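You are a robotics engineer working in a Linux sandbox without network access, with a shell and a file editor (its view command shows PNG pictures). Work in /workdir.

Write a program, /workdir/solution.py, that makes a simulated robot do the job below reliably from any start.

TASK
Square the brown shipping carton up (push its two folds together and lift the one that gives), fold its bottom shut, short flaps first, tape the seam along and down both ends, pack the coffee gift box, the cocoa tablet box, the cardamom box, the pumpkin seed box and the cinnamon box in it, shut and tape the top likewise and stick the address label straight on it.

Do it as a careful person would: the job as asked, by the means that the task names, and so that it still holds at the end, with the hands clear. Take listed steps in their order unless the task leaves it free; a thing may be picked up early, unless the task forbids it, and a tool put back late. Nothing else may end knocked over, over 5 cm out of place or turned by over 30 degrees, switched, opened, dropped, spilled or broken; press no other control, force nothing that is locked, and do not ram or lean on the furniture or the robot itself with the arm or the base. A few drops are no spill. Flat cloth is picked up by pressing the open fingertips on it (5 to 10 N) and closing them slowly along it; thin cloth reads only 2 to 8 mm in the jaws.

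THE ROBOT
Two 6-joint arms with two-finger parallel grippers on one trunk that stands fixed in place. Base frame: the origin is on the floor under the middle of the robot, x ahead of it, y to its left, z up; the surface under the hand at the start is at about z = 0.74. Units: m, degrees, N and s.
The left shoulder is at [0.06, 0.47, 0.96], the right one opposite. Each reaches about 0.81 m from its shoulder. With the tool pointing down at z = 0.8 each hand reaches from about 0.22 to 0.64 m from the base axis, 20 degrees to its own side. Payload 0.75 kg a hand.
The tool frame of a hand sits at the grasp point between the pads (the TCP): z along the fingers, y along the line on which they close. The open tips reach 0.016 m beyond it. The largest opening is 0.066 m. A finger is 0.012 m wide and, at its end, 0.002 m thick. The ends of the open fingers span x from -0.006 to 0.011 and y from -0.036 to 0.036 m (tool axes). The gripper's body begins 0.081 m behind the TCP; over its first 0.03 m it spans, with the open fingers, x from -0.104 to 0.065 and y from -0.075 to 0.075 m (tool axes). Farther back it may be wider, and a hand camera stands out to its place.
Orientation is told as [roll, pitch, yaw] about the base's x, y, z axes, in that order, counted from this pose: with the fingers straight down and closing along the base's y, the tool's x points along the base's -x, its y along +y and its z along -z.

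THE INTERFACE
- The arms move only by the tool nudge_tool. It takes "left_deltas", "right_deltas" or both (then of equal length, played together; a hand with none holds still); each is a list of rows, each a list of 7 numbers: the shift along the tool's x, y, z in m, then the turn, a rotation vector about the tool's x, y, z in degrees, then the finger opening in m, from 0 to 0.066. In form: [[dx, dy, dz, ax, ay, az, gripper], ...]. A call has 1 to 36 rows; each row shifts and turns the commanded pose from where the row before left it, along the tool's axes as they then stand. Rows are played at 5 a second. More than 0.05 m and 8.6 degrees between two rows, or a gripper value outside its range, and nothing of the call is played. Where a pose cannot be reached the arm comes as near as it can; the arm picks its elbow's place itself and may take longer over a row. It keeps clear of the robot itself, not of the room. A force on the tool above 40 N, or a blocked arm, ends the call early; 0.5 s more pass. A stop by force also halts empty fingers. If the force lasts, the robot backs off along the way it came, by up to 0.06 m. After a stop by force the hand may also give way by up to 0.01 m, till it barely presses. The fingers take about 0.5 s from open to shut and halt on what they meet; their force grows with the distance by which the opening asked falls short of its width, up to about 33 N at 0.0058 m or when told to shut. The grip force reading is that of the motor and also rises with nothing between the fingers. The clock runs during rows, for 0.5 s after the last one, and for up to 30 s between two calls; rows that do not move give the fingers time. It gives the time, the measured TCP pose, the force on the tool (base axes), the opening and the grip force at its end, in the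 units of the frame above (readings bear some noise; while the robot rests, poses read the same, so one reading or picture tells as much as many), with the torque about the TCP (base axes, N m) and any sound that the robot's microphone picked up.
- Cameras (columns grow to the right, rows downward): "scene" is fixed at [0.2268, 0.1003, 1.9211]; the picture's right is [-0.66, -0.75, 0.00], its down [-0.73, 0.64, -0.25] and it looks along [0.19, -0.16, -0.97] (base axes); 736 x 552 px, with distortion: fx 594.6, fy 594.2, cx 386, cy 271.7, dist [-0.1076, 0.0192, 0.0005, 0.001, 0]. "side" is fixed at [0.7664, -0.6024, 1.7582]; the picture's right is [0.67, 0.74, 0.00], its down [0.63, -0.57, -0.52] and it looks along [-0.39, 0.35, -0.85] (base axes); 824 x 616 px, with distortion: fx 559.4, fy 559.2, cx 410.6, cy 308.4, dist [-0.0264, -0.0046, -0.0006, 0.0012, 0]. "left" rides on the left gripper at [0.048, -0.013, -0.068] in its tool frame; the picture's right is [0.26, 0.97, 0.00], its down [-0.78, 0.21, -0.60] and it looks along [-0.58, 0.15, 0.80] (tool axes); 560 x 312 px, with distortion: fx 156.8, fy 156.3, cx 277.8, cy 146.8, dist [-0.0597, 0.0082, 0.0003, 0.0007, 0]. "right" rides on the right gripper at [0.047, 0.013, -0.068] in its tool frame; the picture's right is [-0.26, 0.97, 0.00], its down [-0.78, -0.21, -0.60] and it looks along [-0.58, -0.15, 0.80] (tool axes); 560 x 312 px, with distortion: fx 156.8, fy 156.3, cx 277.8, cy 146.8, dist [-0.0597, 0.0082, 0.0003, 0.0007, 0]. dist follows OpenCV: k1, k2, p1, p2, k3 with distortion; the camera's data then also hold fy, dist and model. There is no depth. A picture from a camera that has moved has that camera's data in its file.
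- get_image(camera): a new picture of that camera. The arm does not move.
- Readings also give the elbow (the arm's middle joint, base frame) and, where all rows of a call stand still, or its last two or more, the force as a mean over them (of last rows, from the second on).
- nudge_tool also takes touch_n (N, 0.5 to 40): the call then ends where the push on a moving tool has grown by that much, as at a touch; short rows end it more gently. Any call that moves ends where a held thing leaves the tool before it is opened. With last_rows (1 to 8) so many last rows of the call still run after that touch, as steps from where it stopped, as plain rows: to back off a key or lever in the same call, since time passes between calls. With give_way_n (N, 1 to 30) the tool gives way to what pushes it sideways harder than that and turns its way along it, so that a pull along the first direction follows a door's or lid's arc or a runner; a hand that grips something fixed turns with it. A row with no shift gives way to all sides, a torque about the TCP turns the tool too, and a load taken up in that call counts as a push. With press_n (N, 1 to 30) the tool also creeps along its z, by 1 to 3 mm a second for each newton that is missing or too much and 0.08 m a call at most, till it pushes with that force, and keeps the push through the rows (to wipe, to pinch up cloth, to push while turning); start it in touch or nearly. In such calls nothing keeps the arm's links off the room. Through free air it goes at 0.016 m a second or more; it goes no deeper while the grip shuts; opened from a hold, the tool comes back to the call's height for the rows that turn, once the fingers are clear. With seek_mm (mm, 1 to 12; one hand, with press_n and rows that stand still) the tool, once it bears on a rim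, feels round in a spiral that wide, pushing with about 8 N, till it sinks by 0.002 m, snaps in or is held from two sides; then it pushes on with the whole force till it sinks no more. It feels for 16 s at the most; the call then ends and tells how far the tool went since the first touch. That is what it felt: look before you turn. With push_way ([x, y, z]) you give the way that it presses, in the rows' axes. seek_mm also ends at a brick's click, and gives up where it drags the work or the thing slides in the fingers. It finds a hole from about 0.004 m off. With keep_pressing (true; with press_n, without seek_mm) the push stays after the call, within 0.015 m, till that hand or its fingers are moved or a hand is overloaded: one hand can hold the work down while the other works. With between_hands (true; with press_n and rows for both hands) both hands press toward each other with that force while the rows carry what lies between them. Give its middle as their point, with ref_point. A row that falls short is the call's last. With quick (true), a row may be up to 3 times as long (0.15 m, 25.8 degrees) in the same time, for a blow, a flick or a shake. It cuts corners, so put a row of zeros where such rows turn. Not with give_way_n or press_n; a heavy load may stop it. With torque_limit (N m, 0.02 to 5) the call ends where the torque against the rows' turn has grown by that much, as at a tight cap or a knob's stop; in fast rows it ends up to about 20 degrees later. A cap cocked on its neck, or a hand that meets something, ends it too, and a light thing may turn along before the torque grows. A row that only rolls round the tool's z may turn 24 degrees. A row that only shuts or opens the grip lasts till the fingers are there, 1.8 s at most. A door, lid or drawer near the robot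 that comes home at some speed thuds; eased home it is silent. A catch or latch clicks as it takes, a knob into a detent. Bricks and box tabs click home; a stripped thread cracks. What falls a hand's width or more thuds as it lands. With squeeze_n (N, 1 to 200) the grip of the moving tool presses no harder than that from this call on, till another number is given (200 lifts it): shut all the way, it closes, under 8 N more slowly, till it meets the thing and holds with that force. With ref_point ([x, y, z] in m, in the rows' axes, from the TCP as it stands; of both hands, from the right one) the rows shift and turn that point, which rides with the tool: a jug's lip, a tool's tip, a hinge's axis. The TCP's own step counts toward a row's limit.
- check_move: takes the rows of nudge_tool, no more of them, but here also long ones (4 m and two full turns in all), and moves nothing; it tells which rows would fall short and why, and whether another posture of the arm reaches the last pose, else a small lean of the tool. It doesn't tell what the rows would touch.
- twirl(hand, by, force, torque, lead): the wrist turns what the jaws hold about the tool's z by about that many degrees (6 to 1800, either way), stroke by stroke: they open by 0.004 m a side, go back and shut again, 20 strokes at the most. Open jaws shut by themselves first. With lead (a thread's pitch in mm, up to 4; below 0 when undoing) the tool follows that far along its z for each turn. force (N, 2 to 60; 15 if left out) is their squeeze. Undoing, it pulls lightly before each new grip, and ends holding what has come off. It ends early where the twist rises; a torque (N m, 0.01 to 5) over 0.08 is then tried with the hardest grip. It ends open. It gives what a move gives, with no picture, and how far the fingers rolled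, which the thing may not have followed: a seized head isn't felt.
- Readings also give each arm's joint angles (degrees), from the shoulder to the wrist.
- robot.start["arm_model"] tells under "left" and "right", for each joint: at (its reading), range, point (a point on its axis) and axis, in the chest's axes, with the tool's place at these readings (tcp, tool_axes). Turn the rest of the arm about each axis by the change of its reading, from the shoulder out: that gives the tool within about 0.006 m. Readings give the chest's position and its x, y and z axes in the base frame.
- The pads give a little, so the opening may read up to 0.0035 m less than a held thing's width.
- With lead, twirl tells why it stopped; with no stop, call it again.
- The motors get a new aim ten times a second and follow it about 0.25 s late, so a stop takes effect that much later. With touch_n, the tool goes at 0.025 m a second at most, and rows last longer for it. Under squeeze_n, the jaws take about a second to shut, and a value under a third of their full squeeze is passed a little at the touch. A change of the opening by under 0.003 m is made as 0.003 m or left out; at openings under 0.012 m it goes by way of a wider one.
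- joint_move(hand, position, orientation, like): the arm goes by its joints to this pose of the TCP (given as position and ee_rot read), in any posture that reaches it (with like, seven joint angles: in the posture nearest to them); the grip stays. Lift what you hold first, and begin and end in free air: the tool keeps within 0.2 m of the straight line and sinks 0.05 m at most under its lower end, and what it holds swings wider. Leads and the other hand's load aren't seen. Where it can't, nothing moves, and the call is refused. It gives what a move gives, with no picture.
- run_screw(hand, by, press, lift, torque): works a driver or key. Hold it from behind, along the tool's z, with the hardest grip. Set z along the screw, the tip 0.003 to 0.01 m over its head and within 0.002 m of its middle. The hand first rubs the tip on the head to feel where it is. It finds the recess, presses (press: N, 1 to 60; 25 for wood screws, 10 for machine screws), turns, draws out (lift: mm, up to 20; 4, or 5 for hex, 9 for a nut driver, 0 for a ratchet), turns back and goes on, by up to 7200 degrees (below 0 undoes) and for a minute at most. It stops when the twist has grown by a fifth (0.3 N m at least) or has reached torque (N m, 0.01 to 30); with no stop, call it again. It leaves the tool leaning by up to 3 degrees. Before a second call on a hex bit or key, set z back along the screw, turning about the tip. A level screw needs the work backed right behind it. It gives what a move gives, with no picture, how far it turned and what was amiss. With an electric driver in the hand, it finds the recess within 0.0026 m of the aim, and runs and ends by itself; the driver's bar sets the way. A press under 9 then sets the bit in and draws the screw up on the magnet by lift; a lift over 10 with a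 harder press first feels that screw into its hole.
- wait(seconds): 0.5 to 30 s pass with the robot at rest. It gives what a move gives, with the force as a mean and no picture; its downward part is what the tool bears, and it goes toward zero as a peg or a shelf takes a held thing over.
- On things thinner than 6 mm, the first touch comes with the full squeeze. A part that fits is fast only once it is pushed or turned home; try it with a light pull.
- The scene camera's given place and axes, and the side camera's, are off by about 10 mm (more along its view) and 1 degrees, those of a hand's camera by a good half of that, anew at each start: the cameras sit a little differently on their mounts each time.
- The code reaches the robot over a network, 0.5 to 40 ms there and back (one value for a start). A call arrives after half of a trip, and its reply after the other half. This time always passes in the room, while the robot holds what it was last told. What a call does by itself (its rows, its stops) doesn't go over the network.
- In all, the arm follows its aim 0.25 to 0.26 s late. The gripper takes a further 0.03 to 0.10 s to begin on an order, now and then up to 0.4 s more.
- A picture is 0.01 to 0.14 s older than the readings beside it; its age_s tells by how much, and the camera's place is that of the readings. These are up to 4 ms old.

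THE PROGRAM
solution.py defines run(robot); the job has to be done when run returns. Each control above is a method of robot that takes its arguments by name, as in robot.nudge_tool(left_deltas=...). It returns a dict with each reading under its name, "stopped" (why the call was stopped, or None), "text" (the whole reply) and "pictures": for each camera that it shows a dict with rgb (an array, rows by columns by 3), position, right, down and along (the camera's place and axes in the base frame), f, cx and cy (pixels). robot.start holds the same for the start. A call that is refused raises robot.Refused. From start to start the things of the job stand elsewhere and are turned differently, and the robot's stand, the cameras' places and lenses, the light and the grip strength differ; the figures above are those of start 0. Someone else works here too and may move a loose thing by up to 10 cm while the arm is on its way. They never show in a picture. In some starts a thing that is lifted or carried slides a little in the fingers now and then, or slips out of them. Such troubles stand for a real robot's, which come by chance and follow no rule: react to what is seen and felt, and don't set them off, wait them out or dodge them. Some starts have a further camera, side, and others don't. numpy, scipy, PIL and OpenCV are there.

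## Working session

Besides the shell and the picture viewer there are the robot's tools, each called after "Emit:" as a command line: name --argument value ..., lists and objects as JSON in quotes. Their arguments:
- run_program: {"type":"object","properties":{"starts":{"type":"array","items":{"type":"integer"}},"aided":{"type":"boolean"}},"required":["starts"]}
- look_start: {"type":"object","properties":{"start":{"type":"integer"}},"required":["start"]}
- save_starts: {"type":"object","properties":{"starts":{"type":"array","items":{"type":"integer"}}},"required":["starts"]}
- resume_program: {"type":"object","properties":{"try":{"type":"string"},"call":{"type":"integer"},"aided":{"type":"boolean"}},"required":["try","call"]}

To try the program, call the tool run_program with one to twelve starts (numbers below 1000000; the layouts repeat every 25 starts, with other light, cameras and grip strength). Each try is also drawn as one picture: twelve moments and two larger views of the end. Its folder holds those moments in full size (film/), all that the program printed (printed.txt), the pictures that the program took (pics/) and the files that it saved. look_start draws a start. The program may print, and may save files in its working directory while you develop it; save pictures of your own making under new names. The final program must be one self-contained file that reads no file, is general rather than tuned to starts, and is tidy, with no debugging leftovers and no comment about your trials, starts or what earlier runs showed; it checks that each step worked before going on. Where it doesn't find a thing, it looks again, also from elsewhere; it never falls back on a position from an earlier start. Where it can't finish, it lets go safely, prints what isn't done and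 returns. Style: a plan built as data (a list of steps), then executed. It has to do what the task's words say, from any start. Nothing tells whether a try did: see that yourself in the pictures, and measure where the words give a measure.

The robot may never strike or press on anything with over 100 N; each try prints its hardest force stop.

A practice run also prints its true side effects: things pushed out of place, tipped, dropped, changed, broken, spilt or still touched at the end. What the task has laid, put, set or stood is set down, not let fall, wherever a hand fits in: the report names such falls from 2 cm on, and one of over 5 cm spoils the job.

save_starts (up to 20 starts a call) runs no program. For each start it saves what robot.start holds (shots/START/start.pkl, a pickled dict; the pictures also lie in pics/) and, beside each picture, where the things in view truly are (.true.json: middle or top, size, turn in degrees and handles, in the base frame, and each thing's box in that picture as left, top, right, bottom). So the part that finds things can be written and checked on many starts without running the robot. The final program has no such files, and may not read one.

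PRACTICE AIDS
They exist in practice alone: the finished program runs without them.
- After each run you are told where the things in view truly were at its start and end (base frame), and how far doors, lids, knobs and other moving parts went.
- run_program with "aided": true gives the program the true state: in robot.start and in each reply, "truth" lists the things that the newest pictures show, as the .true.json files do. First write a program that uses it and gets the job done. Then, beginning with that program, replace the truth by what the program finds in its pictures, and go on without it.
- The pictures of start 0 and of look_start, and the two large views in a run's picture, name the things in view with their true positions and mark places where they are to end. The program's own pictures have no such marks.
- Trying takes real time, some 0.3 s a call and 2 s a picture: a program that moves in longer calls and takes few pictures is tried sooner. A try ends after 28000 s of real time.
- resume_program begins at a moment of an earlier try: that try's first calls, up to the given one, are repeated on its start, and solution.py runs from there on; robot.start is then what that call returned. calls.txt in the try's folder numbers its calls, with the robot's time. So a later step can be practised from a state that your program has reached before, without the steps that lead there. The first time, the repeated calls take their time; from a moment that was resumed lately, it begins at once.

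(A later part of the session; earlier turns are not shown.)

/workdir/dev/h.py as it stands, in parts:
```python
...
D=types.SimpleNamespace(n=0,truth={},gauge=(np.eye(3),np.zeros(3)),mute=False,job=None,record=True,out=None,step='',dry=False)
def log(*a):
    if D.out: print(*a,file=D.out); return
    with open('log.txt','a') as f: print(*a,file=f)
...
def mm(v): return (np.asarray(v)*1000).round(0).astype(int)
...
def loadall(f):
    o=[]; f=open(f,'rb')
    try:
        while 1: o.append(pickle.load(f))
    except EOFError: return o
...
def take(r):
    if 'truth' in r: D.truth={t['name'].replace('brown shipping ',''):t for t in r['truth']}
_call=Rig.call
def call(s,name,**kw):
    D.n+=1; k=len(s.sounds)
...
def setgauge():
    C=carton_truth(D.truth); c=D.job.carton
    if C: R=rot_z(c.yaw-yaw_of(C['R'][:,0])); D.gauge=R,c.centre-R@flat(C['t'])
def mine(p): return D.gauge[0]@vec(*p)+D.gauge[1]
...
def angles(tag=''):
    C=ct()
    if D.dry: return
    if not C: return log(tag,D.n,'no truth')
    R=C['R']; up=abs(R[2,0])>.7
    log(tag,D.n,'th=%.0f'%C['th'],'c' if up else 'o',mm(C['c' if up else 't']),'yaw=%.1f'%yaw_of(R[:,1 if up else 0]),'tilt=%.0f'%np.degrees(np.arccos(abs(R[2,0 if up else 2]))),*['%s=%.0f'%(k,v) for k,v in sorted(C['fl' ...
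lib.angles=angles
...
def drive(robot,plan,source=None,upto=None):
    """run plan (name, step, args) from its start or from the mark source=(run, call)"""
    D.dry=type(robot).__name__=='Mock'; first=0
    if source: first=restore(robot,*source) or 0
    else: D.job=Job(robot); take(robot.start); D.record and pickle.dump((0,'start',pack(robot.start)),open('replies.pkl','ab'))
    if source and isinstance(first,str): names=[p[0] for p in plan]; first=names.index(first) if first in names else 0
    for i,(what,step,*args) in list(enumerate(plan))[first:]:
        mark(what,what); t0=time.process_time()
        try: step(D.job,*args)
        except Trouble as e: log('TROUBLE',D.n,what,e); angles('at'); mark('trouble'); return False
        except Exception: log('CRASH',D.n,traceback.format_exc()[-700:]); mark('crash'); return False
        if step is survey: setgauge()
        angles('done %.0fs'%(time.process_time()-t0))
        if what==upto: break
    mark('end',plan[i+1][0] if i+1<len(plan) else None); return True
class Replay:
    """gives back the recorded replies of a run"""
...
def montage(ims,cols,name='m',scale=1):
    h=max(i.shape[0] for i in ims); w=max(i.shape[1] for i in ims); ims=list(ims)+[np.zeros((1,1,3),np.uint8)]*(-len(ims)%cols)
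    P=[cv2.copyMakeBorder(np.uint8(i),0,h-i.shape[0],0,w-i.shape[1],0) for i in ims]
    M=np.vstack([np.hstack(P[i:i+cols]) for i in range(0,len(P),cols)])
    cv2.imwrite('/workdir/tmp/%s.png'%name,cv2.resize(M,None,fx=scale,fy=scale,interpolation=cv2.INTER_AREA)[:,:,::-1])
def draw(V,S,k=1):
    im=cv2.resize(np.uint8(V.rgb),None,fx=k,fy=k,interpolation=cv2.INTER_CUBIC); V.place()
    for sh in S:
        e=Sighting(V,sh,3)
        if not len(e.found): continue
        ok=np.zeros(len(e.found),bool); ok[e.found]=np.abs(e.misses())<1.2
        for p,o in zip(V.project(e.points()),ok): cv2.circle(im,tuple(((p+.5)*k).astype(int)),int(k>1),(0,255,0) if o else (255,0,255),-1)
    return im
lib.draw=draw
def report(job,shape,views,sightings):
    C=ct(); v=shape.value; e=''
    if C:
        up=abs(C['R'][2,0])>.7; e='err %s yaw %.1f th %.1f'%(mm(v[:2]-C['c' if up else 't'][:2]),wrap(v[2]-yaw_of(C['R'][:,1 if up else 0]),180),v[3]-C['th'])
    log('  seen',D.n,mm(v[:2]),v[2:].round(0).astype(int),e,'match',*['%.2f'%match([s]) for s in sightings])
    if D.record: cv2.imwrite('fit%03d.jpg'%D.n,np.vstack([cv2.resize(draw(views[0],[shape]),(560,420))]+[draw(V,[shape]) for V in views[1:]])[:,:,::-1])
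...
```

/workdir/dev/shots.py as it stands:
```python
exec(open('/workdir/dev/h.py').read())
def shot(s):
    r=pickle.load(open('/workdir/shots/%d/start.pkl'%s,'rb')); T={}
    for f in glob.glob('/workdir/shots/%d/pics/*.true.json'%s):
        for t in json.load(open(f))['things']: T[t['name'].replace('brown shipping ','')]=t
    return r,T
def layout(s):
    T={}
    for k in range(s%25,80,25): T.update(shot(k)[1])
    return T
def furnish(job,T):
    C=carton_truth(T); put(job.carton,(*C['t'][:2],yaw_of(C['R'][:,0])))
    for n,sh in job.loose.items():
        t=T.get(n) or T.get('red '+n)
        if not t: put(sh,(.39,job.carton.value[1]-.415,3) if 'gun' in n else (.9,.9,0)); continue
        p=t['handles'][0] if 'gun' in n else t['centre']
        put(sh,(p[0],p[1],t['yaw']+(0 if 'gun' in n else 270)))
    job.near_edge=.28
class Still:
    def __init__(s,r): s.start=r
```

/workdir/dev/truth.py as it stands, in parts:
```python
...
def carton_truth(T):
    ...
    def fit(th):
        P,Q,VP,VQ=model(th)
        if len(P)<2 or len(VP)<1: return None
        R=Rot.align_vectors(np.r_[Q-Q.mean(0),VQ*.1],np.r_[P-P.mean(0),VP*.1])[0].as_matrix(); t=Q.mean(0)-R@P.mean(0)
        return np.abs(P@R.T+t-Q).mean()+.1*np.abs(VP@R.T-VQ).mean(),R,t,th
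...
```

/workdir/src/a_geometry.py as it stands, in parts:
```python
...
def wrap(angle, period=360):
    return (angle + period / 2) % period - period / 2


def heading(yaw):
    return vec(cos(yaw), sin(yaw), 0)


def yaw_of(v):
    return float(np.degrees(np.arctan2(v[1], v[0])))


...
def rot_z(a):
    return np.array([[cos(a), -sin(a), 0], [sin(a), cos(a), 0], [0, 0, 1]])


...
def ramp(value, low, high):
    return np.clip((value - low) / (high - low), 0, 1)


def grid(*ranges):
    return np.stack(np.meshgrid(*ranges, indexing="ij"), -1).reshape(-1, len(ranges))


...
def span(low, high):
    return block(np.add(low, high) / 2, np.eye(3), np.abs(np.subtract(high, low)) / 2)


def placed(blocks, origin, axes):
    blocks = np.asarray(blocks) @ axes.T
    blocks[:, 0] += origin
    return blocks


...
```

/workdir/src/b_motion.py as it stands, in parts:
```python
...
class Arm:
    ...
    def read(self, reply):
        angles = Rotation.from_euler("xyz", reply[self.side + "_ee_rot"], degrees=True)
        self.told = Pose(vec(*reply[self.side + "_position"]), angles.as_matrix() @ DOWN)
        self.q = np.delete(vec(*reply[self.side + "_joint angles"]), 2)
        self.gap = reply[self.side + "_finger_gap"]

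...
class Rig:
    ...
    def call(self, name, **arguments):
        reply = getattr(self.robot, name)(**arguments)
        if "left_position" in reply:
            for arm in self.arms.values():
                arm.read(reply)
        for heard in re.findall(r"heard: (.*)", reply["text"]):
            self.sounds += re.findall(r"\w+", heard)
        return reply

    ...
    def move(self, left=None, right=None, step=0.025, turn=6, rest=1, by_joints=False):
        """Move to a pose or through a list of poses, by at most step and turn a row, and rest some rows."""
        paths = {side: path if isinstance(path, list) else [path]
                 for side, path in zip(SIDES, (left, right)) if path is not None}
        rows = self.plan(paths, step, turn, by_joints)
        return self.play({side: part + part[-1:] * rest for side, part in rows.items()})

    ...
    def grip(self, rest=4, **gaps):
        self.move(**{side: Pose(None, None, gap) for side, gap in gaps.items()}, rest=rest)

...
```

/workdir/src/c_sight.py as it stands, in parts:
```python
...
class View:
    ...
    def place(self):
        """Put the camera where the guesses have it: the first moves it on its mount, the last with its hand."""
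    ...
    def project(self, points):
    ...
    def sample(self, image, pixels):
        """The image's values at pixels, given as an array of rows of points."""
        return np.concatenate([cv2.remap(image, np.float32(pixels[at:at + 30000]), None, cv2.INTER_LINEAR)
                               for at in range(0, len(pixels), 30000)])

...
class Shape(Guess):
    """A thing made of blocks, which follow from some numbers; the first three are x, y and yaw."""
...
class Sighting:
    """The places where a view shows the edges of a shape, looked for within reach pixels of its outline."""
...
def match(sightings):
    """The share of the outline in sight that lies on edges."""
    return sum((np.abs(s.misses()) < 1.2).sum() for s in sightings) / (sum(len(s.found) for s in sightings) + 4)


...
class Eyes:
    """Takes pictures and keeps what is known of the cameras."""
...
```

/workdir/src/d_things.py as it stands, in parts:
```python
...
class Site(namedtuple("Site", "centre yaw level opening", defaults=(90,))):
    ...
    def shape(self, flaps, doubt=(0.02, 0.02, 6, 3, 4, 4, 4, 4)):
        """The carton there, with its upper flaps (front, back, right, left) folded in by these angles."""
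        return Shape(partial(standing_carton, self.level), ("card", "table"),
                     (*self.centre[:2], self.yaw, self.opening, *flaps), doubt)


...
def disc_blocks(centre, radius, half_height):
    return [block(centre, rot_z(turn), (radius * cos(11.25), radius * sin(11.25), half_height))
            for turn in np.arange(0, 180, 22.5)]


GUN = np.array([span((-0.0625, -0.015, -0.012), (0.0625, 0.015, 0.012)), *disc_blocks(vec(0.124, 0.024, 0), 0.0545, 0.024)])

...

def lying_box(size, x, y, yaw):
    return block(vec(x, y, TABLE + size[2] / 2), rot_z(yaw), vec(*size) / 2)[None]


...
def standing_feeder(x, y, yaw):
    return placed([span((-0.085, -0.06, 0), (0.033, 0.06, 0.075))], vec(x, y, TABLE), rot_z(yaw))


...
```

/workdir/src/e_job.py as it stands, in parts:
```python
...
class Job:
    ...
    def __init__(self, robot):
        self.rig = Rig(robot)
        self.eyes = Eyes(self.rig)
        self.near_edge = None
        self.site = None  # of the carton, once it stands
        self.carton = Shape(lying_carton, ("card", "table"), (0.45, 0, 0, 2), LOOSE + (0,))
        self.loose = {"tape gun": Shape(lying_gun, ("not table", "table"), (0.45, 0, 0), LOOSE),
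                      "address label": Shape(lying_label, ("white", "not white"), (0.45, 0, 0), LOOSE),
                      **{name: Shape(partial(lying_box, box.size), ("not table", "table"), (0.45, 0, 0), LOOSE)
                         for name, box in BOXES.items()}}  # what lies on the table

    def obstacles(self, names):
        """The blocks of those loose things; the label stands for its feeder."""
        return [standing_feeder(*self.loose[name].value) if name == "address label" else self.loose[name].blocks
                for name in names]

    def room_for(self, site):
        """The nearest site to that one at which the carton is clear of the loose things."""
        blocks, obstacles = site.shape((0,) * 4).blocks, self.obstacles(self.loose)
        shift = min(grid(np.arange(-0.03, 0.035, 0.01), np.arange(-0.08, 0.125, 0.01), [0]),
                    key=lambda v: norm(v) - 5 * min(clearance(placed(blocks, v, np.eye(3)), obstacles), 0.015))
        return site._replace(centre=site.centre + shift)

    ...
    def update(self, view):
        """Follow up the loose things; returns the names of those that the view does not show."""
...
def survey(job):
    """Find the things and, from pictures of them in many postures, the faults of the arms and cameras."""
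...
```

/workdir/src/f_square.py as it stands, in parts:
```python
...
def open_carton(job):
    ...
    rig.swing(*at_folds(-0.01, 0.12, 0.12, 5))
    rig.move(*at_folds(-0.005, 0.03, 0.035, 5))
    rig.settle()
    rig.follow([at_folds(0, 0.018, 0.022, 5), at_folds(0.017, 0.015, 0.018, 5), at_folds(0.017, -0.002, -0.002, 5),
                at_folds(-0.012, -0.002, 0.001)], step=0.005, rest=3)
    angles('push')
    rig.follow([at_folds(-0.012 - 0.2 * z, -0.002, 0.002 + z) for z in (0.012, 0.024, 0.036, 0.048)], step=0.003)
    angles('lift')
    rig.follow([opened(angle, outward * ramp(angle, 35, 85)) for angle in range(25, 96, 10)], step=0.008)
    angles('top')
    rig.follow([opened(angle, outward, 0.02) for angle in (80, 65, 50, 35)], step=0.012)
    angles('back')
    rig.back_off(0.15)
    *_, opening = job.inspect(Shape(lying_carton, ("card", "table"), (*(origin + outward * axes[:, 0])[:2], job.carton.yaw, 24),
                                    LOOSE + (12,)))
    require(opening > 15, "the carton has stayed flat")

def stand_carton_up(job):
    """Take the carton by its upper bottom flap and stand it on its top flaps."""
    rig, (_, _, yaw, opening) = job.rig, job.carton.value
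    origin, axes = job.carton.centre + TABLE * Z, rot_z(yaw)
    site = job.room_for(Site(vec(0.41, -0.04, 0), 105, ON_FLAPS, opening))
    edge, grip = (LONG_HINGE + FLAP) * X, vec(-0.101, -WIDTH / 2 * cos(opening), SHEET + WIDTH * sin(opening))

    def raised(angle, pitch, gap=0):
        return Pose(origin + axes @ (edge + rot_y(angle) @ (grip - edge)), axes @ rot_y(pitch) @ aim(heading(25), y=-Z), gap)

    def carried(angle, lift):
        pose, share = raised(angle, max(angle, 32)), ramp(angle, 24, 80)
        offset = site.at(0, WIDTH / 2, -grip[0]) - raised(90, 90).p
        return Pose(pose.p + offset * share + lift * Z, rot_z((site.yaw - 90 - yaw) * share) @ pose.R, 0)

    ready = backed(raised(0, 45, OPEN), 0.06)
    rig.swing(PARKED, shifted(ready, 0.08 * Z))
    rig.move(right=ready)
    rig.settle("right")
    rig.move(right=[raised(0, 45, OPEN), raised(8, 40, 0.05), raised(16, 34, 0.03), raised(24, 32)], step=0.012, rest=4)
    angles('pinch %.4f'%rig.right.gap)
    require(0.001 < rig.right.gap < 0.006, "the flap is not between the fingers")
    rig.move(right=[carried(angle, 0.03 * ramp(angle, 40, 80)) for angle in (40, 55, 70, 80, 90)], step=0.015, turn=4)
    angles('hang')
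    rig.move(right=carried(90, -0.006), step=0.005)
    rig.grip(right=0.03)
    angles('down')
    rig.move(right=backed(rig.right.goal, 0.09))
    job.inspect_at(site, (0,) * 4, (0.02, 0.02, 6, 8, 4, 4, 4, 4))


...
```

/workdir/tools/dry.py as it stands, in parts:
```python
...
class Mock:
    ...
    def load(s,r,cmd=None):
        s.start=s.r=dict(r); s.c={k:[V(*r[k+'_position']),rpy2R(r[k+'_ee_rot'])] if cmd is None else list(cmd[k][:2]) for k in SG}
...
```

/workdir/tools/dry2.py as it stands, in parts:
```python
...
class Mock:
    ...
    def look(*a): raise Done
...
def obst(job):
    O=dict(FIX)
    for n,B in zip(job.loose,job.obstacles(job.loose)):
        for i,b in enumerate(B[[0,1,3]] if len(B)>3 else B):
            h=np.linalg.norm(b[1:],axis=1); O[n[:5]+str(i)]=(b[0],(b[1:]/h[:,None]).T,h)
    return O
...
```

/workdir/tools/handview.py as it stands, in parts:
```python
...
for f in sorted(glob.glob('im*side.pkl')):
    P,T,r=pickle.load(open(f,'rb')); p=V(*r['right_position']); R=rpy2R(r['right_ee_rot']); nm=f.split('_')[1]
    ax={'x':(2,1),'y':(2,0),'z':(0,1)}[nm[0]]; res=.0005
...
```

Emit:
run_program --starts '[3]' --aided true

```text
start 3: the program ran to its end; ended at 139 s after 58 calls; force stops 0; side effects: enc carton front bottom is still touched; picture: runs/062_start3/film.png
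truly, at the start (base frame, m): coffee gift box middle [0.33, 0.209, 0.76], turned 105.0 degrees; brown shipping carton inside top [0.425, 0.015, 0.828], turned -90.0 degrees; cocoa tablet box middle [0.479, 0.252, 0.758], turned -159.0 degrees; cardamom box middle [0.404, 0.396, 0.755], turned 61.0 degrees; pumpkin seed box middle [0.425, -0.576, 0.756], turned 176.0 degrees; cinnamon box middle [0.587, -0.537, 0.754], turned 99.0 degrees; address label middle [0.58, 0.26, 0.815], turned -90.0 degrees; brown shipping carton back bottom flap middle [0.376, -0.155, 0.752], turned to 0.0 degrees (shut 90.0, open 0.0); brown shipping carton left bottom flap middle [0.38, 0.05, 0.749], turned to 0.0 degrees (shut 90.0, open 0.0); brown shipping carton right bottom flap middle [0.38, -0.19, 0.745], turned to -0.0 degrees (shut 90.0, open 0.0); brown shipping carton front bottom flap middle [0.376, 0.015, 0.742], turned to 0.0 degrees (shut 90.0, open 0.0); brown shipping carton left wall middle [0.47, 0.05, 0.749], turned to 2.0 degrees (shut 90.0, open 0.0); brown shipping carton back wall middle [0.47, -0.155, 0.752], turned to 178.0 degrees (shut 90.0, open 0.0); brown shipping carton right wall middle [0.47, -0.19, 0.745], turned to 2.0 degrees (shut 90.0, open 0.0); brown shipping carton left top flap middle [0.56, 0.05, 0.749], turned to 0.0 degrees (shut 90.0, open 0.0); brown shipping carton back top flap middle [0.564, -0.155, 0.752], turned to 0.0 degrees (shut 90.0, open 0.0)
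truly, at the end (base frame, m): brown shipping carton middle [0.279, -0.13, 0.795], turned -76.0 degrees; coffee gift box middle [0.33, 0.209, 0.76], turned 105.0 degrees; brown shipping carton inside top [0.268, -0.143, 0.891], turned -76.0 degrees; cocoa tablet box middle [0.479, 0.252, 0.758], turned -159.0 degrees; cardamom box middle [0.404, 0.396, 0.755], turned 61.0 degrees; pumpkin seed box middle [0.425, -0.576, 0.756], turned 176.0 degrees; cinnamon box middle [0.587, -0.537, 0.754], turned 99.0 degrees; address label middle [0.58, 0.26, 0.815], turned -90.0 degrees; brown shipping carton back bottom flap middle [0.256, -0.307, 0.877], turned to -2.9 degrees (shut 90.0, open 0.0); brown shipping carton right bottom flap middle [0.257, -0.347, 0.835], turned to -0.7 degrees (shut 90.0, open 0.0); brown shipping carton back wall middle [0.341, -0.282, 0.844], turned to 157.6 degrees (shut 90.0, open 0.0); brown shipping carton right wall middle [0.339, -0.323, 0.806], turned to 22.4 degrees (shut 90.0, open 0.0); brown shipping carton back top flap middle [0.426, -0.257, 0.815], turned to -1.2 degrees (shut 90.0, open 0.0); brown shipping carton left bottom flap middle [0.199, -0.113, 0.863], turned to -1.2 degrees (shut 90.0, open 0.0); brown shipping carton front bottom flap middle [0.194, -0.155, 0.827], turned to 1.8 degrees (shut 90.0, open 0.0); brown shipping carton right top flap middle [0.421, -0.298, 0.778], turned to 1.5 degrees (shut 90.0, open 0.0)
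truly, parts that move: brown shipping carton back bottom flap turns from 90 (shut) to 0 (open) degrees: 0 at the start, -13.6 to 1.4 on the way, -2.9 at the end; brown shipping carton left bottom flap turns from 90 (shut) to 0 (open) degrees: 0 at the start, -1.2 to 0 on the way, -1.2 at the end; brown shipping carton right bottom flap turns from 90 (shut) to 0 (open) degrees: -0 at the start, -0.7 to -0 on the way, -0.7 at the end; brown shipping carton front bottom flap turns from 90 (shut) to 0 (open) degrees: 0 at the start, 0 to 1.8 on the way, 1.8 at the end; brown shipping carton left wall turns from 90 (shut) to 0 (open) degrees: 2 at the start, 2 to 90.7 on the way, 24.3 at the end; brown shipping carton back wall turns from 90 (shut) to 0 (open) degrees: 178 at the start, 89.3 to 178 on the way, 157.6 at the end; brown shipping carton right wall turns from 90 (shut) to 0 (open) degrees: 2 at the start, 2 to 90.7 on the way, 22.4 at the end; brown shipping carton left top flap turns from 90 (shut) to 0 (open) degrees: 0 at the start, 0 to 0 on the way, 0 at the end
```

```bash
cd /workdir; cat runs/062_start3/log.txt | cut -c1-170
```

```text
MARK 0 survey
done 10s 31 no truth
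MARK 31 open
push 37 th=2 o [474  15 743] yaw=-0.4 tilt=0 lag [14 16  3] [  1 -15  -3]
lift 38 th=17 o [475  14 742] yaw=-0.6 tilt=0 lag [16 25  3] [  2 -18  -6]
top 39 th=91 o [483 -47 770] yaw=-0.9 tilt=14 lag [24 26 -3] [ 11 -31   5]
back 40 th=39 o [468   7 742] yaw=0.1 tilt=0 lag [ 3 -3  1] [-1  3  1]
  seen 45 [469  18] [ 1 26] err [ 1 10] yaw 0.5 th 0.2 match 0.91 0.75 0.92
done 1s 45 th=26 o [468   8 742] yaw=0.1 tilt=0 lag [ 4 -2  0] [-4  1  1]
MARK 45 stand
pinch 0.0024 50 th=20 o [500  17 795] yaw=-0.3 tilt=24 bb=-7 lag [-1 -2  1] [-1 -1  0]
hang 51 th=24 c [ 418 -187  881] yaw=103.6 tilt=18 bb=-14 lag [-1 -2  1] [ 2 -5  3]
down 53 th=24 c [ 424 -177  881] yaw=104.3 tilt=14 lag [-1 -2  1] [ 2 -5  1]
  seen 58 [ 364 -179] [101  15   0   1   0  -5] err [ 85 -49] yaw 84.7 th -7.5 match 0.19 0.00 0.00
TROUBLE 58 stand the carton does not look as it should
at 58 th=22 o [ 279 -130  795] yaw=16.3 tilt=20 lag [ 1  3 -1] [-1 -6  2]
MARK 58 trouble
```

```bash
cd /workdir; ls runs/062_start3 runs/062_start3/film | head -60 | tr '\n' ' '; python - <<'E'
exec(open('/workdir/dev/h.py').read())
for n,k,r in loadall('runs/062_start3/replies.pkl'):
    if r and n in (1,2,3,4,28,29,30,31,32,33,39,43,44,45): print(n,k,len(r.get('truth',[])) if 'truth' in r else None, r.get('left_contact_force'),r.get('right_contact_force'))
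E
```

```text
runs/062_start3: calls.txt film film.png fit045.jpg fit058.jpg lib.py log.txt marks.pkl pics printed.txt replies.pkl solution.py  runs/062_start3/film: 00_0s.png 01_7s.png 02_25s.png 03_44s.png 04_59s.png 05_76s.png 06_76s.png 07_94s.png 08_112s.png 09_119s.png 10_139s.png 11_139s.png 1 nudge_tool 7 [4.6, 4.7, 4.3] [4.5, -4.8, 4.1]
2 joint_move 7 [1.7, 5.6, 4.7] [4.5, -4.4, 3.1]
3 joint_move 7 [1.0, 4.9, 4.0] [0.9, -5.5, 4.2]
4 get_image 7 None None
28 nudge_tool 16 [1.2, 2.6, 0.2] [1.8, 9.6, -3.1]
29 get_image 16 None None
30 nudge_tool 7 [1.4, 1.3, 1.5] [1.7, -0.4, -4.4]
31 get_image 7 None None
32 nudge_tool 7 [1.7, 1.9, 0.9] [1.6, -1.6, -2.3]
33 nudge_tool 16 [-9.7, 8.0, 0.4] [-8.8, -3.5, 0.9]
39 nudge_tool 16 [11.2, 16.2, 1.6] [-14.4, -32.7, 11.1]
43 get_image 16 None None
44 get_image 16 None None
45 get_image 16 None None
```

View /workdir/runs/062_start3/film.png

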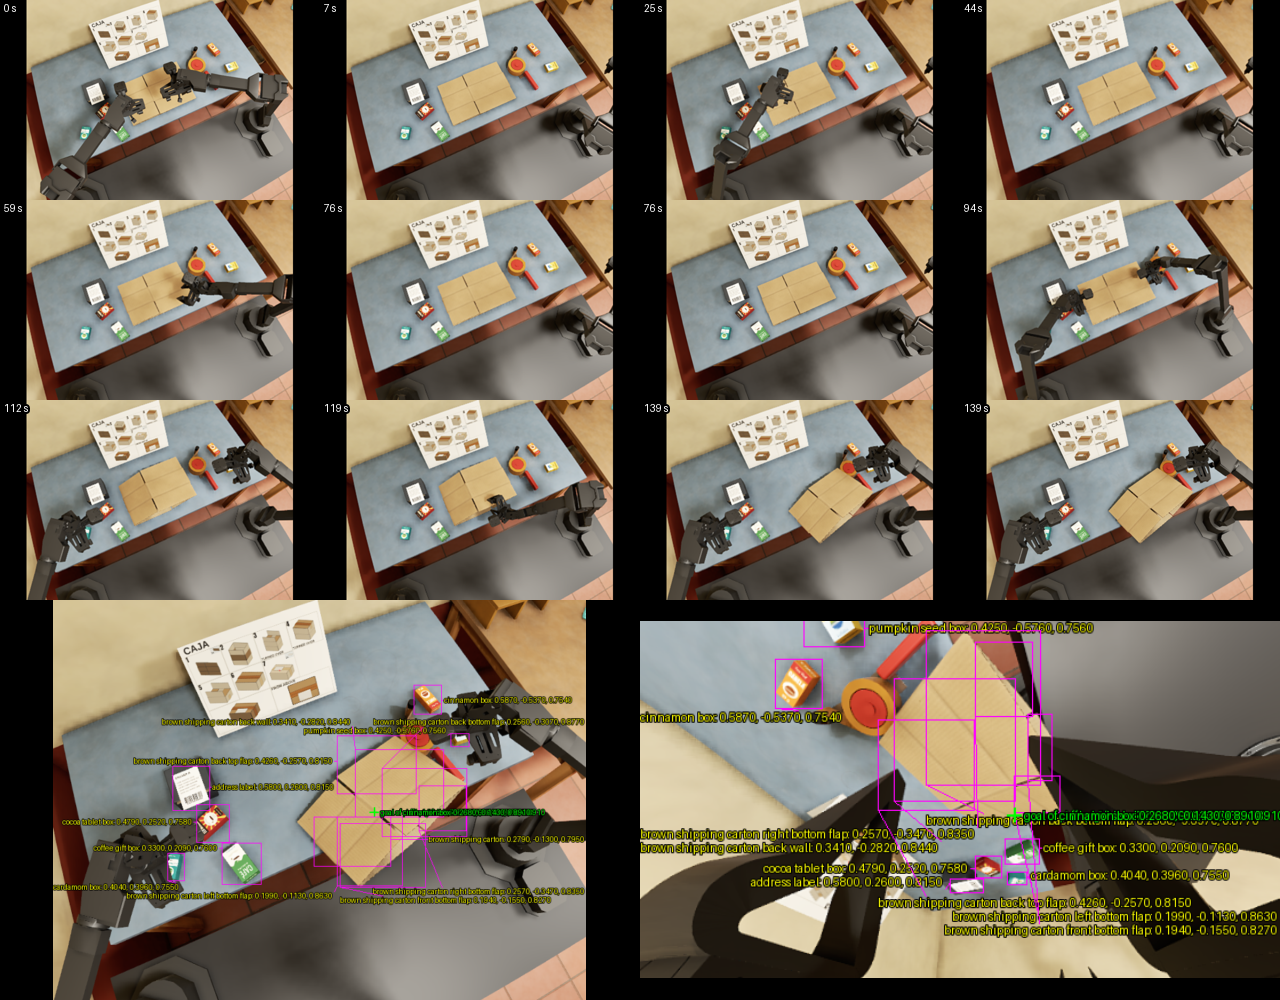

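```bash
cd /workdir; head -14 runs/026_start0/log.txt | cut -c1-200; python - <<'E'
exec(open('/workdir/dev/h.py').read())
for run in ('022_start0','026_start0'):
  import glob
  for f in glob.glob('runs/%s/*.pkl'%run):
    try:
      for d in loadall(f):
        c,r=d[:2]
        if 'left_position' in r: 
            C=carton_truth({t['name']:t for t in r['truth']})
            print(run[:3],C and round(C['th']),mm(vec(*r['left_position'])-c['left'][0]),mm(vec(*r['right_position'])-c['right'][0]),r['left_contact_force'][1],r['right_contact_force'][1])
    except Exception as e: print(f,repr(e)[:80])
E
```

```text
a35 th=18.9 c=[ 0.468 -0.116  0.789] top=[ 1.   -0.05  0.  ] long=[ 0.05  0.99 -0.09] 
a45 th=26.4 c=[ 0.467 -0.123  0.795] top=[ 1.   -0.07  0.  ] long=[ 0.07  1.   -0.07] fb=0 lb=0 rb=0 bt=0 lt=-0 rt=0
a55 th=43.1 c=[ 0.469 -0.127  0.802] top=[ 1.   -0.07  0.  ] long=[0.07 1.   0.  ] fb=0 lb=0 rb=0 bt=0 lt=-0 rt=0
a65 th=50.8 c=[ 0.473 -0.131  0.81 ] top=[ 1.   -0.08  0.  ] long=[0.08 1.   0.01] bb=0 fb=0 lb=0 rb=0 bt=0 lt=-0 rt=0
a75 th=59.8 c=[ 0.477 -0.133  0.818] top=[ 1.   -0.08  0.  ] long=[0.08 1.   0.02] bb=0 fb=0 lb=0 rb=0 bt=0 lt=-0 rt=0
a85 th=76.4 c=[ 0.48  -0.115  0.829] top=[ 1.   -0.08  0.  ] long=[0.08 1.   0.03] bb=0 fb=0 lb=0 rb=0 bt=0 lt=-0 rt=0
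a90 th=84.2 c=[ 0.48  -0.106  0.831] top=[ 1.   -0.08  0.  ] long=[0.08 1.   0.03] bb=0 fb=0 lb=0 rb=0 bt=0 lt=-0 rt=0
a95 th=90.7 c=[ 0.481 -0.098  0.832] top=[ 1.   -0.08 -0.  ] long=[0.08 1.   0.03] bb=0 fb=0 lb=0 rb=0 bt=0 lt=-0 rt=0
 21 l p [0.494 0.04  0.762] e [24. 17. 10.] er [-0.  -1.1  2.5] F [ 4. 14.  9.] gap 0.0399 q [  33.   55.   73.   65.   41. -104.]
 21 r p [ 0.473 -0.226  0.92 ] e [ 8. -3. 29.] er [ 1.6 -3.2 -0.3] F [-6. -7. 21.] gap 0.0395 q [ 31.  25.  82.  -0.  69. -57.]
back80 th=75.1 c=[ 0.479 -0.12   0.828] top=[ 1.   -0.08 -0.  ] long=[0.08 1.   0.03] lb=0 rb=0 bt=0 lt=-0 rt=0
back70 th=64.6 c=[ 0.476 -0.138  0.823] top=[ 1.   -0.07 -0.  ] long=[0.07 1.   0.03] lb=0 rb=0 bt=0 lt=-0 rt=0
back60 th=53.9 c=[ 0.475 -0.152  0.814] top=[ 1.   -0.07 -0.  ] long=[0.07 1.   0.03] lb=0 rb=0 lt=-0 rt=0
back50 th=46.0 c=[ 0.473 -0.165  0.806] top=[ 1.   -0.06  0.  ] long=[0.06 1.   0.03] lb=0 rb=0 lt=-0 rt=0
runs/022_start0/state_pop.pkl KeyError(slice(None, 2, None))
runs/022_start0/data.pkl KeyError('truth')
runs/022_start0/state_hold.pkl KeyError(slice(None, 2, None))
runs/026_start0/data.pkl KeyError('truth')
runs/026_start0/state_set.pkl KeyError(slice(None, 2, None))
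```

```bash
cd /workdir; python - <<'E'
p='dev/h.py'; s=open(p).read()
s=s.replace("""    if 'truth' in r: D.truth={t['name'].replace('brown shipping ',''):t for t in r['truth']}""","""    if 'truth' in r:
        T={t['name'].replace('brown shipping ',''):t for t in r['truth']}; has=any('carton' in k for k in T)
        D.truth={**{k:v for k,v in D.truth.items() if not(has and 'carton' in k)},**T}; D.stale=not has""")
s=s.replace("log(tag,D.n,'th=%.0f'","log(tag,D.n,'STALE'*getattr(D,'stale',0),'th=%.0f'")
s=s.replace("        if step is survey: setgauge()\n","        if step is survey: setgauge(); calib(D.job)\n")
s=s.replace("def report(job","""def calib(job):
    o=[]
    for n,sh in job.loose.items():
        t=D.truth.get(n) or D.truth.get('red '+n)
        if t:
            p=mine(t['handles'][0] if 'gun' in n else t['centre']); o.append('%s %s %.1f'%(n[:4],mm(sh.value[:2]-p[:2]),wrap(sh.yaw-t['yaw']-(0 if 'gun' in n else 90)-yaw_of(D.gauge[0][:,0]),180)))
    log('  gauge',mm(mine((.45,0,0))-vec(.45,0,0))[:2],'%.2f'%yaw_of(D.gauge[0][:,0]),'edge %.3f'%job.near_edge,*o)
    for a in job.rig.arms.values(): log('  ',a.side,a.offsets.value.round(1),mm(a.seat.value[:3]),a.seat.value[3:5].round(1),mm(a.mount.value[:3]))
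def report(job""")
open(p,'w').write(s)
p='src/f_square.py'; s=open(p).read()
s=s.replace("for angle in range(25, 96, 10)]","for angle in (25, 35, 45, 55, 65, 75, 85, 92)]")
s=s.replace("vec(-0.101, -WIDTH / 2 * cos(opening), SHEET + WIDTH * sin(opening))","vec(-0.101, -0.095, SHEET + WIDTH * sin(opening))")
s=s.replace("aim(heading(25), y=-Z)","aim(heading(32), y=-Z)")
s=s.replace('''        pose, share = raised(angle, max(angle, 32)), ramp(angle, 24, 80)
        offset = site.at(0, WIDTH / 2, -grip[0]) - raised(90, 90).p
        return Pose(pose.p + offset * share + lift * Z, rot_z((site.yaw - 90 - yaw) * share) @ pose.R, 0)
''','''        """The flap gives under the carton's weight, so the fingers turn ahead of it."""
        pose, share = raised(angle, min(angle + 14, 92)), ramp(angle, 24, 70)
        foot, turn = origin + axes @ edge, rot_z((site.yaw - 90 - yaw) * share)
        shift = site.at(0, -WIDTH / 2, -edge[0]) - foot
        return Pose(foot + shift * share + turn @ (pose.p - foot) + lift * Z, turn @ pose.R, 0)
''')
s=s.replace('''    rig.move(right=[carried(angle, 0.03 * ramp(angle, 40, 80)) for angle in (40, 55, 70, 80, 90)], step=0.015, turn=4)
    angles('hang')
    rig.move(right=carried(90, -0.006), step=0.005)
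''','''    rig.move(right=[carried(40, 0), carried(55, 0.015), carried(70, 0.025)], step=0.015, turn=4)
    angles('hang')
    rig.move(right=[carried(72, 0), carried(82, -0.003), carried(91, -0.005)], step=0.006, turn=3)
    angles('up')
''')
open(p,'w').write(s)
E
cat > tmp/sv.py <<'E'
exec(open('/workdir/dev/h.py').read())
for run in sys.argv[1:]:
    R=Replay(run); D.job=job=Job(R)
    keep=[]; look=Eyes.look; job.eyes.look=lambda c='scene':(keep.append(look(job.eyes,c)),keep[-1])[1]
    t0=time.time(); survey(job); setgauge(); print(run,'%.0fs'%(time.time()-t0),np.round([match([Sighting(v,job.carton,3)]) for v in keep],2))
    print('  ',job.update(keep[-1]),np.round([match(fit([(keep[-1],s)],[s],(4,3))) for s in job.loose.values()],2)); calib(job)
    montage([draw(v,[job.carton,*job.loose.values()]) for v in keep[1:13]],3,scale=.8)
    del job.eyes.look; pickle.dump((job,D.gauge,keep),open('tmp/job_%s.pkl'%run,'wb'))
E
python tmp/sv.py 062_start3;  python tools/dry2.py stand 0 4 5 7 11 13 16 22 24
```

```text
062_start3 9s [0.97 0.69 0.78 0.94 0.88 0.91 0.97 0.83 0.97 0.95 0.96 0.91 0.93 0.97]
   ['tape gun'] [0.02 0.96 0.89 0.64 0.86 0.85 0.84]
  gauge [0 0] 0.00 edge 0.264 tape [ 39 397] -5.7 addr [ 0 11] 0.5 coff [-1  9] 0.6 card [-2 10] -1.3 pump [ 3 15] 0.7 cinn [ 3 16] 0.6 coco [-1 10] 0.0
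   left [ 1.1  0.5  0.3 -3.7 -2.4 -2.7] [-5  7  5] [ 0.4 -0.1] [0 4 1]
   right [ 0.2  0.3 -0.4  0.7 -2.8  0.8] [-5  4 -2] [0.5 0.3] [-4 -3  5]
stand    r1025 ease   -23 start 11 1025 | rig.move(right=[carried(72, 0), carried(82, -0.003), carried(91, -0.00
stand    r obst       6 start 13 1018 rail-plate | rig.move(right=ready)
```

```bash
cd /workdir; sed -i "s/has=any('carton' in k for k in T)/has=any('flap' in k or 'wall' in k for k in T)/; s/if not(has and 'carton' in k)},\*\*T}/if not(has and 'carton' in k)},**{k:v for k,v in T.items() if has or 'carton' not in k}}/" dev/h.py; python tmp/sv.py 062_start3 | sed -n 3p; cat > tmp/g.py <<'E'
exec(open('/workdir/dev/h.py').read())
job,D.gauge,keep=pickle.load(open('tmp/job_062_start3.pkl','rb'))
for n,k,r in loadall('runs/062_start3/replies.pkl'):
    for t in (r or {}).get('truth',[]):
        if 'gun' in t['name'] and n<31: G=t
print(G); h=mine(G['handles'][0]); yaw=G['yaw']+yaw_of(D.gauge[0][:,0]); M=rot_z(yaw)
ims=[]
for V,z in ((keep[0],0.02),(keep[7],.02),(keep[8],.02),(keep[9],.02)):
    V.place(); P=grid(np.arange(.1,-.09,-.0006),np.arange(-.09,.30,.0006),[z])[:,[1,0,2]]; n=len(np.arange(.1,-.09,-.0006))
    im=V.sample(V.rgb,V.project(h+P@M.T).reshape(n,-1,2)); im=np.uint8(255*(np.clip(im,0,255)/255)**.7)
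    for x in np.arange(-.05,.3,.05):
        for y in(-.05,0,.05): cv2.circle(im,(int((x+.09)/.0006),int((.1-y)/.0006)),2,(0,255,0),-1)
    ims.append(im); print(mm((V.eye-h)@M))
montage(ims,2)
E
python tmp/g.py
```

```text
  gauge [ 2 10] 0.42 edge 0.264 tape [ 34 387] -6.1 addr [0 0] 0.1 coff [-1  0] 0.2 card [-1  1] -1.7 pump [-3  5] 0.3 cinn [-3  4] 0.2 coco [-1  0] -0.4
{'name': 'red tape gun', 'centre': [0.479, -0.378, 0.769], 'size': [0.307, 0.125, 0.058], 'yaw': 5.0, 'tilt': 0, 'foot_top_z': [0.74, 0.798], 'handles': [[0.387, -0.403, 0.769]]}
[-284  482 1059]
[210  34 234]
[-35  29 230]
[  2 333 226]
```

View /workdir/tmp/m.png

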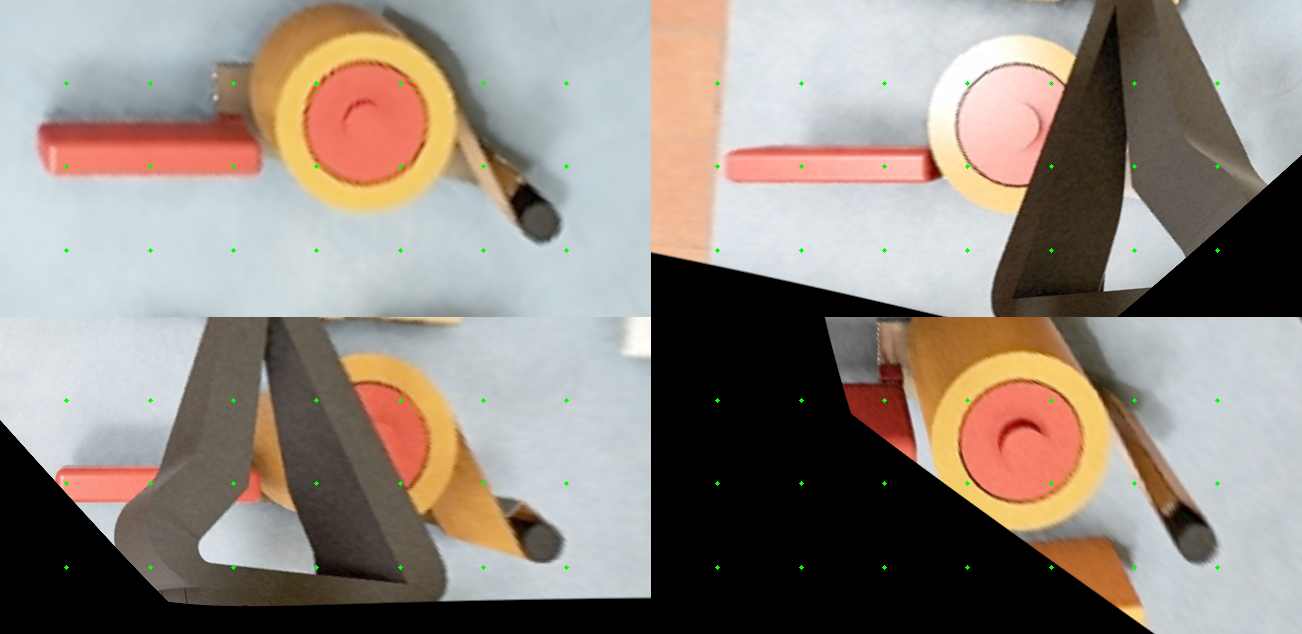

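```bash
cd /workdir; cat >> tmp/g.py <<'E'
def gun(x,y,yaw,hl,hw,hz,ux,uy,ur,uz):
    return placed([span((-hl,-hw,-hz),(hl,hw,hz)),*disc_blocks(vec(ux,uy,uz-.001),ur,.001)],vec(x,y,.769),rot_z(yaw))
S=Shape(gun,("red","not red"),(*h[:2],yaw,.0625,.011,.015,.1255,.024,.036,.026),(.01,.01,3,.002,.002,.004,.004,.004,.003,.004))
si=fit([(V,S) for V in keep],[S]+[V.guesses[-1] for V in keep[1:13]],(6,3,3)); print(h,yaw,S.value,[(round(match([s]),2),len(s.found)) for s in si if len(s.found)])
ims=[]
for V in (keep[0],keep[7],keep[8]):
    c=V.project(h[None]+.07*M[:,0])[0].astype(int)*3; ims.append(draw(V,[S],3)[max(c[1]-200,0):c[1]+200,max(c[0]-200,0):c[0]+200])
montage(ims,3)
E
python tmp/g.py | tail -1
```

```text
[ 0.3919 -0.3932  0.769 ] 5.4208663592913275 [ 0.3958 -0.3906  6.0431  0.064   0.0101  0.0144  0.1245  0.024   0.0386  0.0236] [(np.float64(0.87), 67), (np.float64(0.4), 36), (np.float64(0.46), 99), (np.float64(0.87), 42), (np.float64(0.88), 61), (np.float64(0.41), 50), (np.float64(0.0), 11), (np.float64(0.7), 29), (np.float64(0.67), 8), (np.float64(0.77), 40), (np.float64(0.79), 25), (np.float64(0.87), 67)]
```

View /workdir/tmp/m.png

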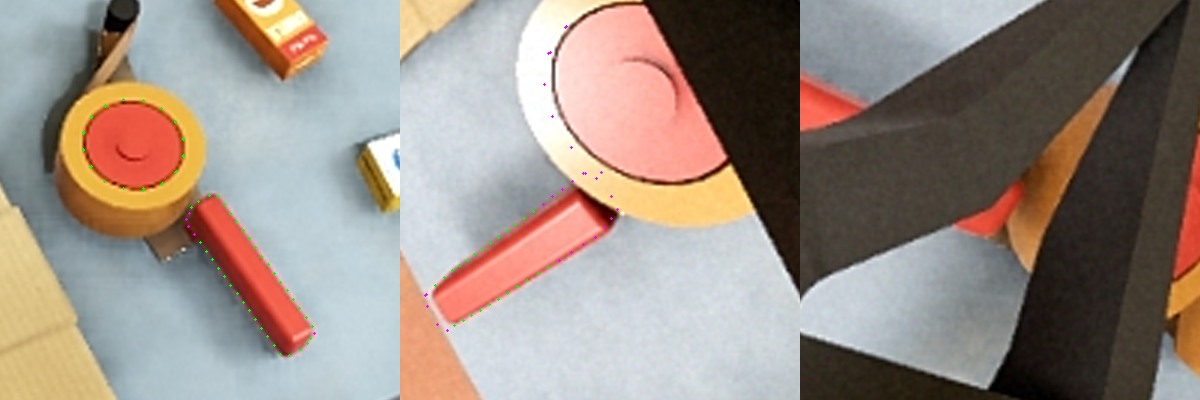

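```bash
cd /workdir; python - <<'E'
import re
p='src/d_things.py'; s=open(p).read()
a=s.index("GUN = np.array"); b=s.index("def lying_box")
s=s[:a]+'''# The tape gun about the middle of its handle: x toward the roller, z along the roll's axis.
GUN_REDS = np.array([span((-0.062, -0.01, -0.0135), (0.062, 0.01, 0.0135)), *disc_blocks(vec(0.1245, 0.024, 0.023), 0.0385, 0.001)])
GUN_BULK = np.array([GUN_REDS[0], span((0.07, -0.028, -0.029), (0.178, 0.076, 0.029)), span((0.178, -0.04, -0.029), (0.242, 0.01, 0.029))])
GUN_LEVEL = TABLE + 0.029


def lying_gun(x, y, yaw, blocks=GUN_REDS):
    return placed(blocks, vec(x, y, GUN_LEVEL), rot_z(yaw))


'''+s[b:]
open(p,'w').write(s)
p='src/e_job.py'; s=open(p).read()
s=s.replace('Shape(lying_gun, ("not table", "table")','Shape(lying_gun, ("red", "not red")')
s=s.replace('''        """The blocks of those loose things; the label stands for its feeder."""
        return [standing_feeder(*self.loose[name].value) if name == "address label" else self.loose[name].blocks
                for name in names]''','''        """The blocks that those loose things take up; the label stands for its feeder."""
        bulk = {"address label": standing_feeder, "tape gun": partial(lying_gun, blocks=GUN_BULK)}
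        return [bulk.get(name, self.loose[name].build)(*self.loose[name].value) for name in names]''')
s=s.replace('''        blocks, obstacles = site.shape((0,) * 4).blocks, self.obstacles(self.loose)''','''        blocks, obstacles = site.shape((0,) * 4).blocks, np.vstack(self.obstacles(self.loose))[:, None]''')
open(p,'w').write(s)
p='tools/dry2.py'; s=open(p).read()
s=s.replace("B[[0,1,3]] if len(B)>3 else B","B")
open(p,'w').write(s)
E
python tmp/sv.py 062_start3 | sed -n 2,3p; python tools/dry2.py stand,square,turn 11 24
```

```text
   [] [0.89 0.96 0.89 0.64 0.86 0.85 0.84]
  gauge [ 2 10] 0.42 edge 0.264 tape [3 3] 0.6 addr [0 0] 0.1 coff [-1  0] 0.2 card [-1  1] -1.7 pump [-3  5] 0.3 cinn [-3  4] 0.2 coco [-1  0] -0.4
stand    r1028 ease   -19 start 11 1028 | rig.move(right=[carried(72, 0), carried(82, -0.003), carried(91, -0.00
square   r1043 ease   -26 start 11 1043 | rig.swing(*(backed(pose, 0.07) for pose in pinching(0.113, 0.04)))
square   r1045 ease   -17 start 11 1045 | rig.move(*pinching(0.113, 0.04), step=0.012)
square   r1064 ease   -18 start 11 1064 | rig.follow([pinching_short_flaps(Site(v[:3], v[3], ON_FLAPS, v[4]), 0.
turn     l1043 ease    -6 start 24 1043 | rig.swing(*(backed(pose, 0.07) for pose in pinching(0.113, 0.04)))
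turn     r1043 ease   -11 start 11 1043 | rig.swing(*(backed(pose, 0.07) for pose in pinching(0.113, 0.04)))
turn     l1131 ease    -7 start 24 1131 | rig.follow([pinching_long_flaps(Site(v[:3], v[3], ON_FLAPS), 0.129, 0)
turn     r1053 ease    -8 start 11 1053 | rig.back_off(0.07)
```

Emit:
run_program --starts '[3]' --aided true

```text
start 3: the program ran to its end; ended at 135 s after 58 calls; force stops 0; side effects: none; picture: runs/063_start3/film.png
truly, at the start (base frame, m): coffee gift box middle [0.33, 0.209, 0.76], turned 105.0 degrees; brown shipping carton inside top [0.425, 0.015, 0.828], turned -90.0 degrees; cocoa tablet box middle [0.479, 0.252, 0.758], turned -159.0 degrees; cardamom box middle [0.404, 0.396, 0.755], turned 61.0 degrees; pumpkin seed box middle [0.425, -0.576, 0.756], turned 176.0 degrees; cinnamon box middle [0.587, -0.537, 0.754], turned 99.0 degrees; address label middle [0.58, 0.26, 0.815], turned -90.0 degrees; brown shipping carton back bottom flap middle [0.376, -0.155, 0.752], turned to 0.0 degrees (shut 90.0, open 0.0); brown shipping carton left bottom flap middle [0.38, 0.05, 0.749], turned to 0.0 degrees (shut 90.0, open 0.0); brown shipping carton right bottom flap middle [0.38, -0.19, 0.745], turned to -0.0 degrees (shut 90.0, open 0.0); brown shipping carton front bottom flap middle [0.376, 0.015, 0.742], turned to 0.0 degrees (shut 90.0, open 0.0); brown shipping carton left wall middle [0.47, 0.05, 0.749], turned to 2.0 degrees (shut 90.0, open 0.0); brown shipping carton back wall middle [0.47, -0.155, 0.752], turned to 178.0 degrees (shut 90.0, open 0.0); brown shipping carton right wall middle [0.47, -0.19, 0.745], turned to 2.0 degrees (shut 90.0, open 0.0); brown shipping carton left top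 flap middle [0.56, 0.05, 0.749], turned to 0.0 degrees (shut 90.0, open 0.0); brown shipping carton back top flap middle [0.564, -0.155, 0.752], turned to 0.0 degrees (shut 90.0, open 0.0)
truly, at the end (base frame, m): brown shipping carton middle [0.464, -0.061, 0.742], turned -72.0 degrees; coffee gift box middle [0.33, 0.209, 0.76], turned 105.0 degrees; brown shipping carton inside top [0.422, -0.075, 0.828], turned -72.0 degrees; cocoa tablet box middle [0.479, 0.252, 0.758], turned -159.0 degrees; cardamom box middle [0.404, 0.396, 0.755], turned 61.0 degrees; pumpkin seed box middle [0.425, -0.576, 0.756], turned 176.0 degrees; cinnamon box middle [0.587, -0.537, 0.754], turned 99.0 degrees; address label middle [0.58, 0.26, 0.815], turned -90.0 degrees; brown shipping carton back bottom flap middle [0.425, -0.241, 0.809], turned to -4.0 degrees (shut 90.0, open 0.0); brown shipping carton back wall middle [0.514, -0.212, 0.806], turned to 159.1 degrees (shut 90.0, open 0.0); brown shipping carton left wall middle [0.451, -0.022, 0.776], turned to 20.9 degrees (shut 90.0, open 0.0); brown shipping carton left bottom flap middle [0.366, -0.05, 0.776], turned to -0.0 degrees (shut 90.0, open 0.0); brown shipping carton back top flap middle [0.603, -0.182, 0.806], turned to -0.3 degrees (shut 90.0, open 0.0); brown shipping carton left top flap middle [0.536, 0.007, 0.776], turned to -0.9 degrees (shut 90.0, open 0.0); brown shipping carton right wall middle [0.527, -0.251, 0.772], turned to 20.9 degrees (shut 90.0, open 0.0); brown shipping carton right bottom flap middle [0.441, -0.279, 0.773], turned to 0.6 degrees (shut 90.0, open 0.0)
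truly, parts that move: brown shipping carton back bottom flap turns from 90 (shut) to 0 (open) degrees: 0 at the start, -8.8 to 0 on the way, -4 at the end; brown shipping carton left bottom flap turns from 90 (shut) to 0 (open) degrees: 0 at the start, 0 to 0 on the way, -0 at the end; brown shipping carton right bottom flap turns from 90 (shut) to 0 (open) degrees: -0 at the start, -0 to 0.6 on the way, 0.6 at the end; brown shipping carton front bottom flap turns from 90 (shut) to 0 (open) degrees: 0 at the start, 0 to 0.9 on the way, 0.9 at the end; brown shipping carton left wall turns from 90 (shut) to 0 (open) degrees: 2 at the start, 2 to 89.1 on the way, 20.9 at the end; brown shipping carton back wall turns from 90 (shut) to 0 (open) degrees: 178 at the start, 90.9 to 178 on the way, 159.1 at the end; brown shipping carton right wall turns from 90 (shut) to 0 (open) degrees: 2 at the start, 2 to 89.1 on the way, 20.9 at the end; brown shipping carton left top flap turns from 90 (shut) to 0 (open) degrees: 0 at the start, -0.9 to 0 on the way, -0.9 at the end
```

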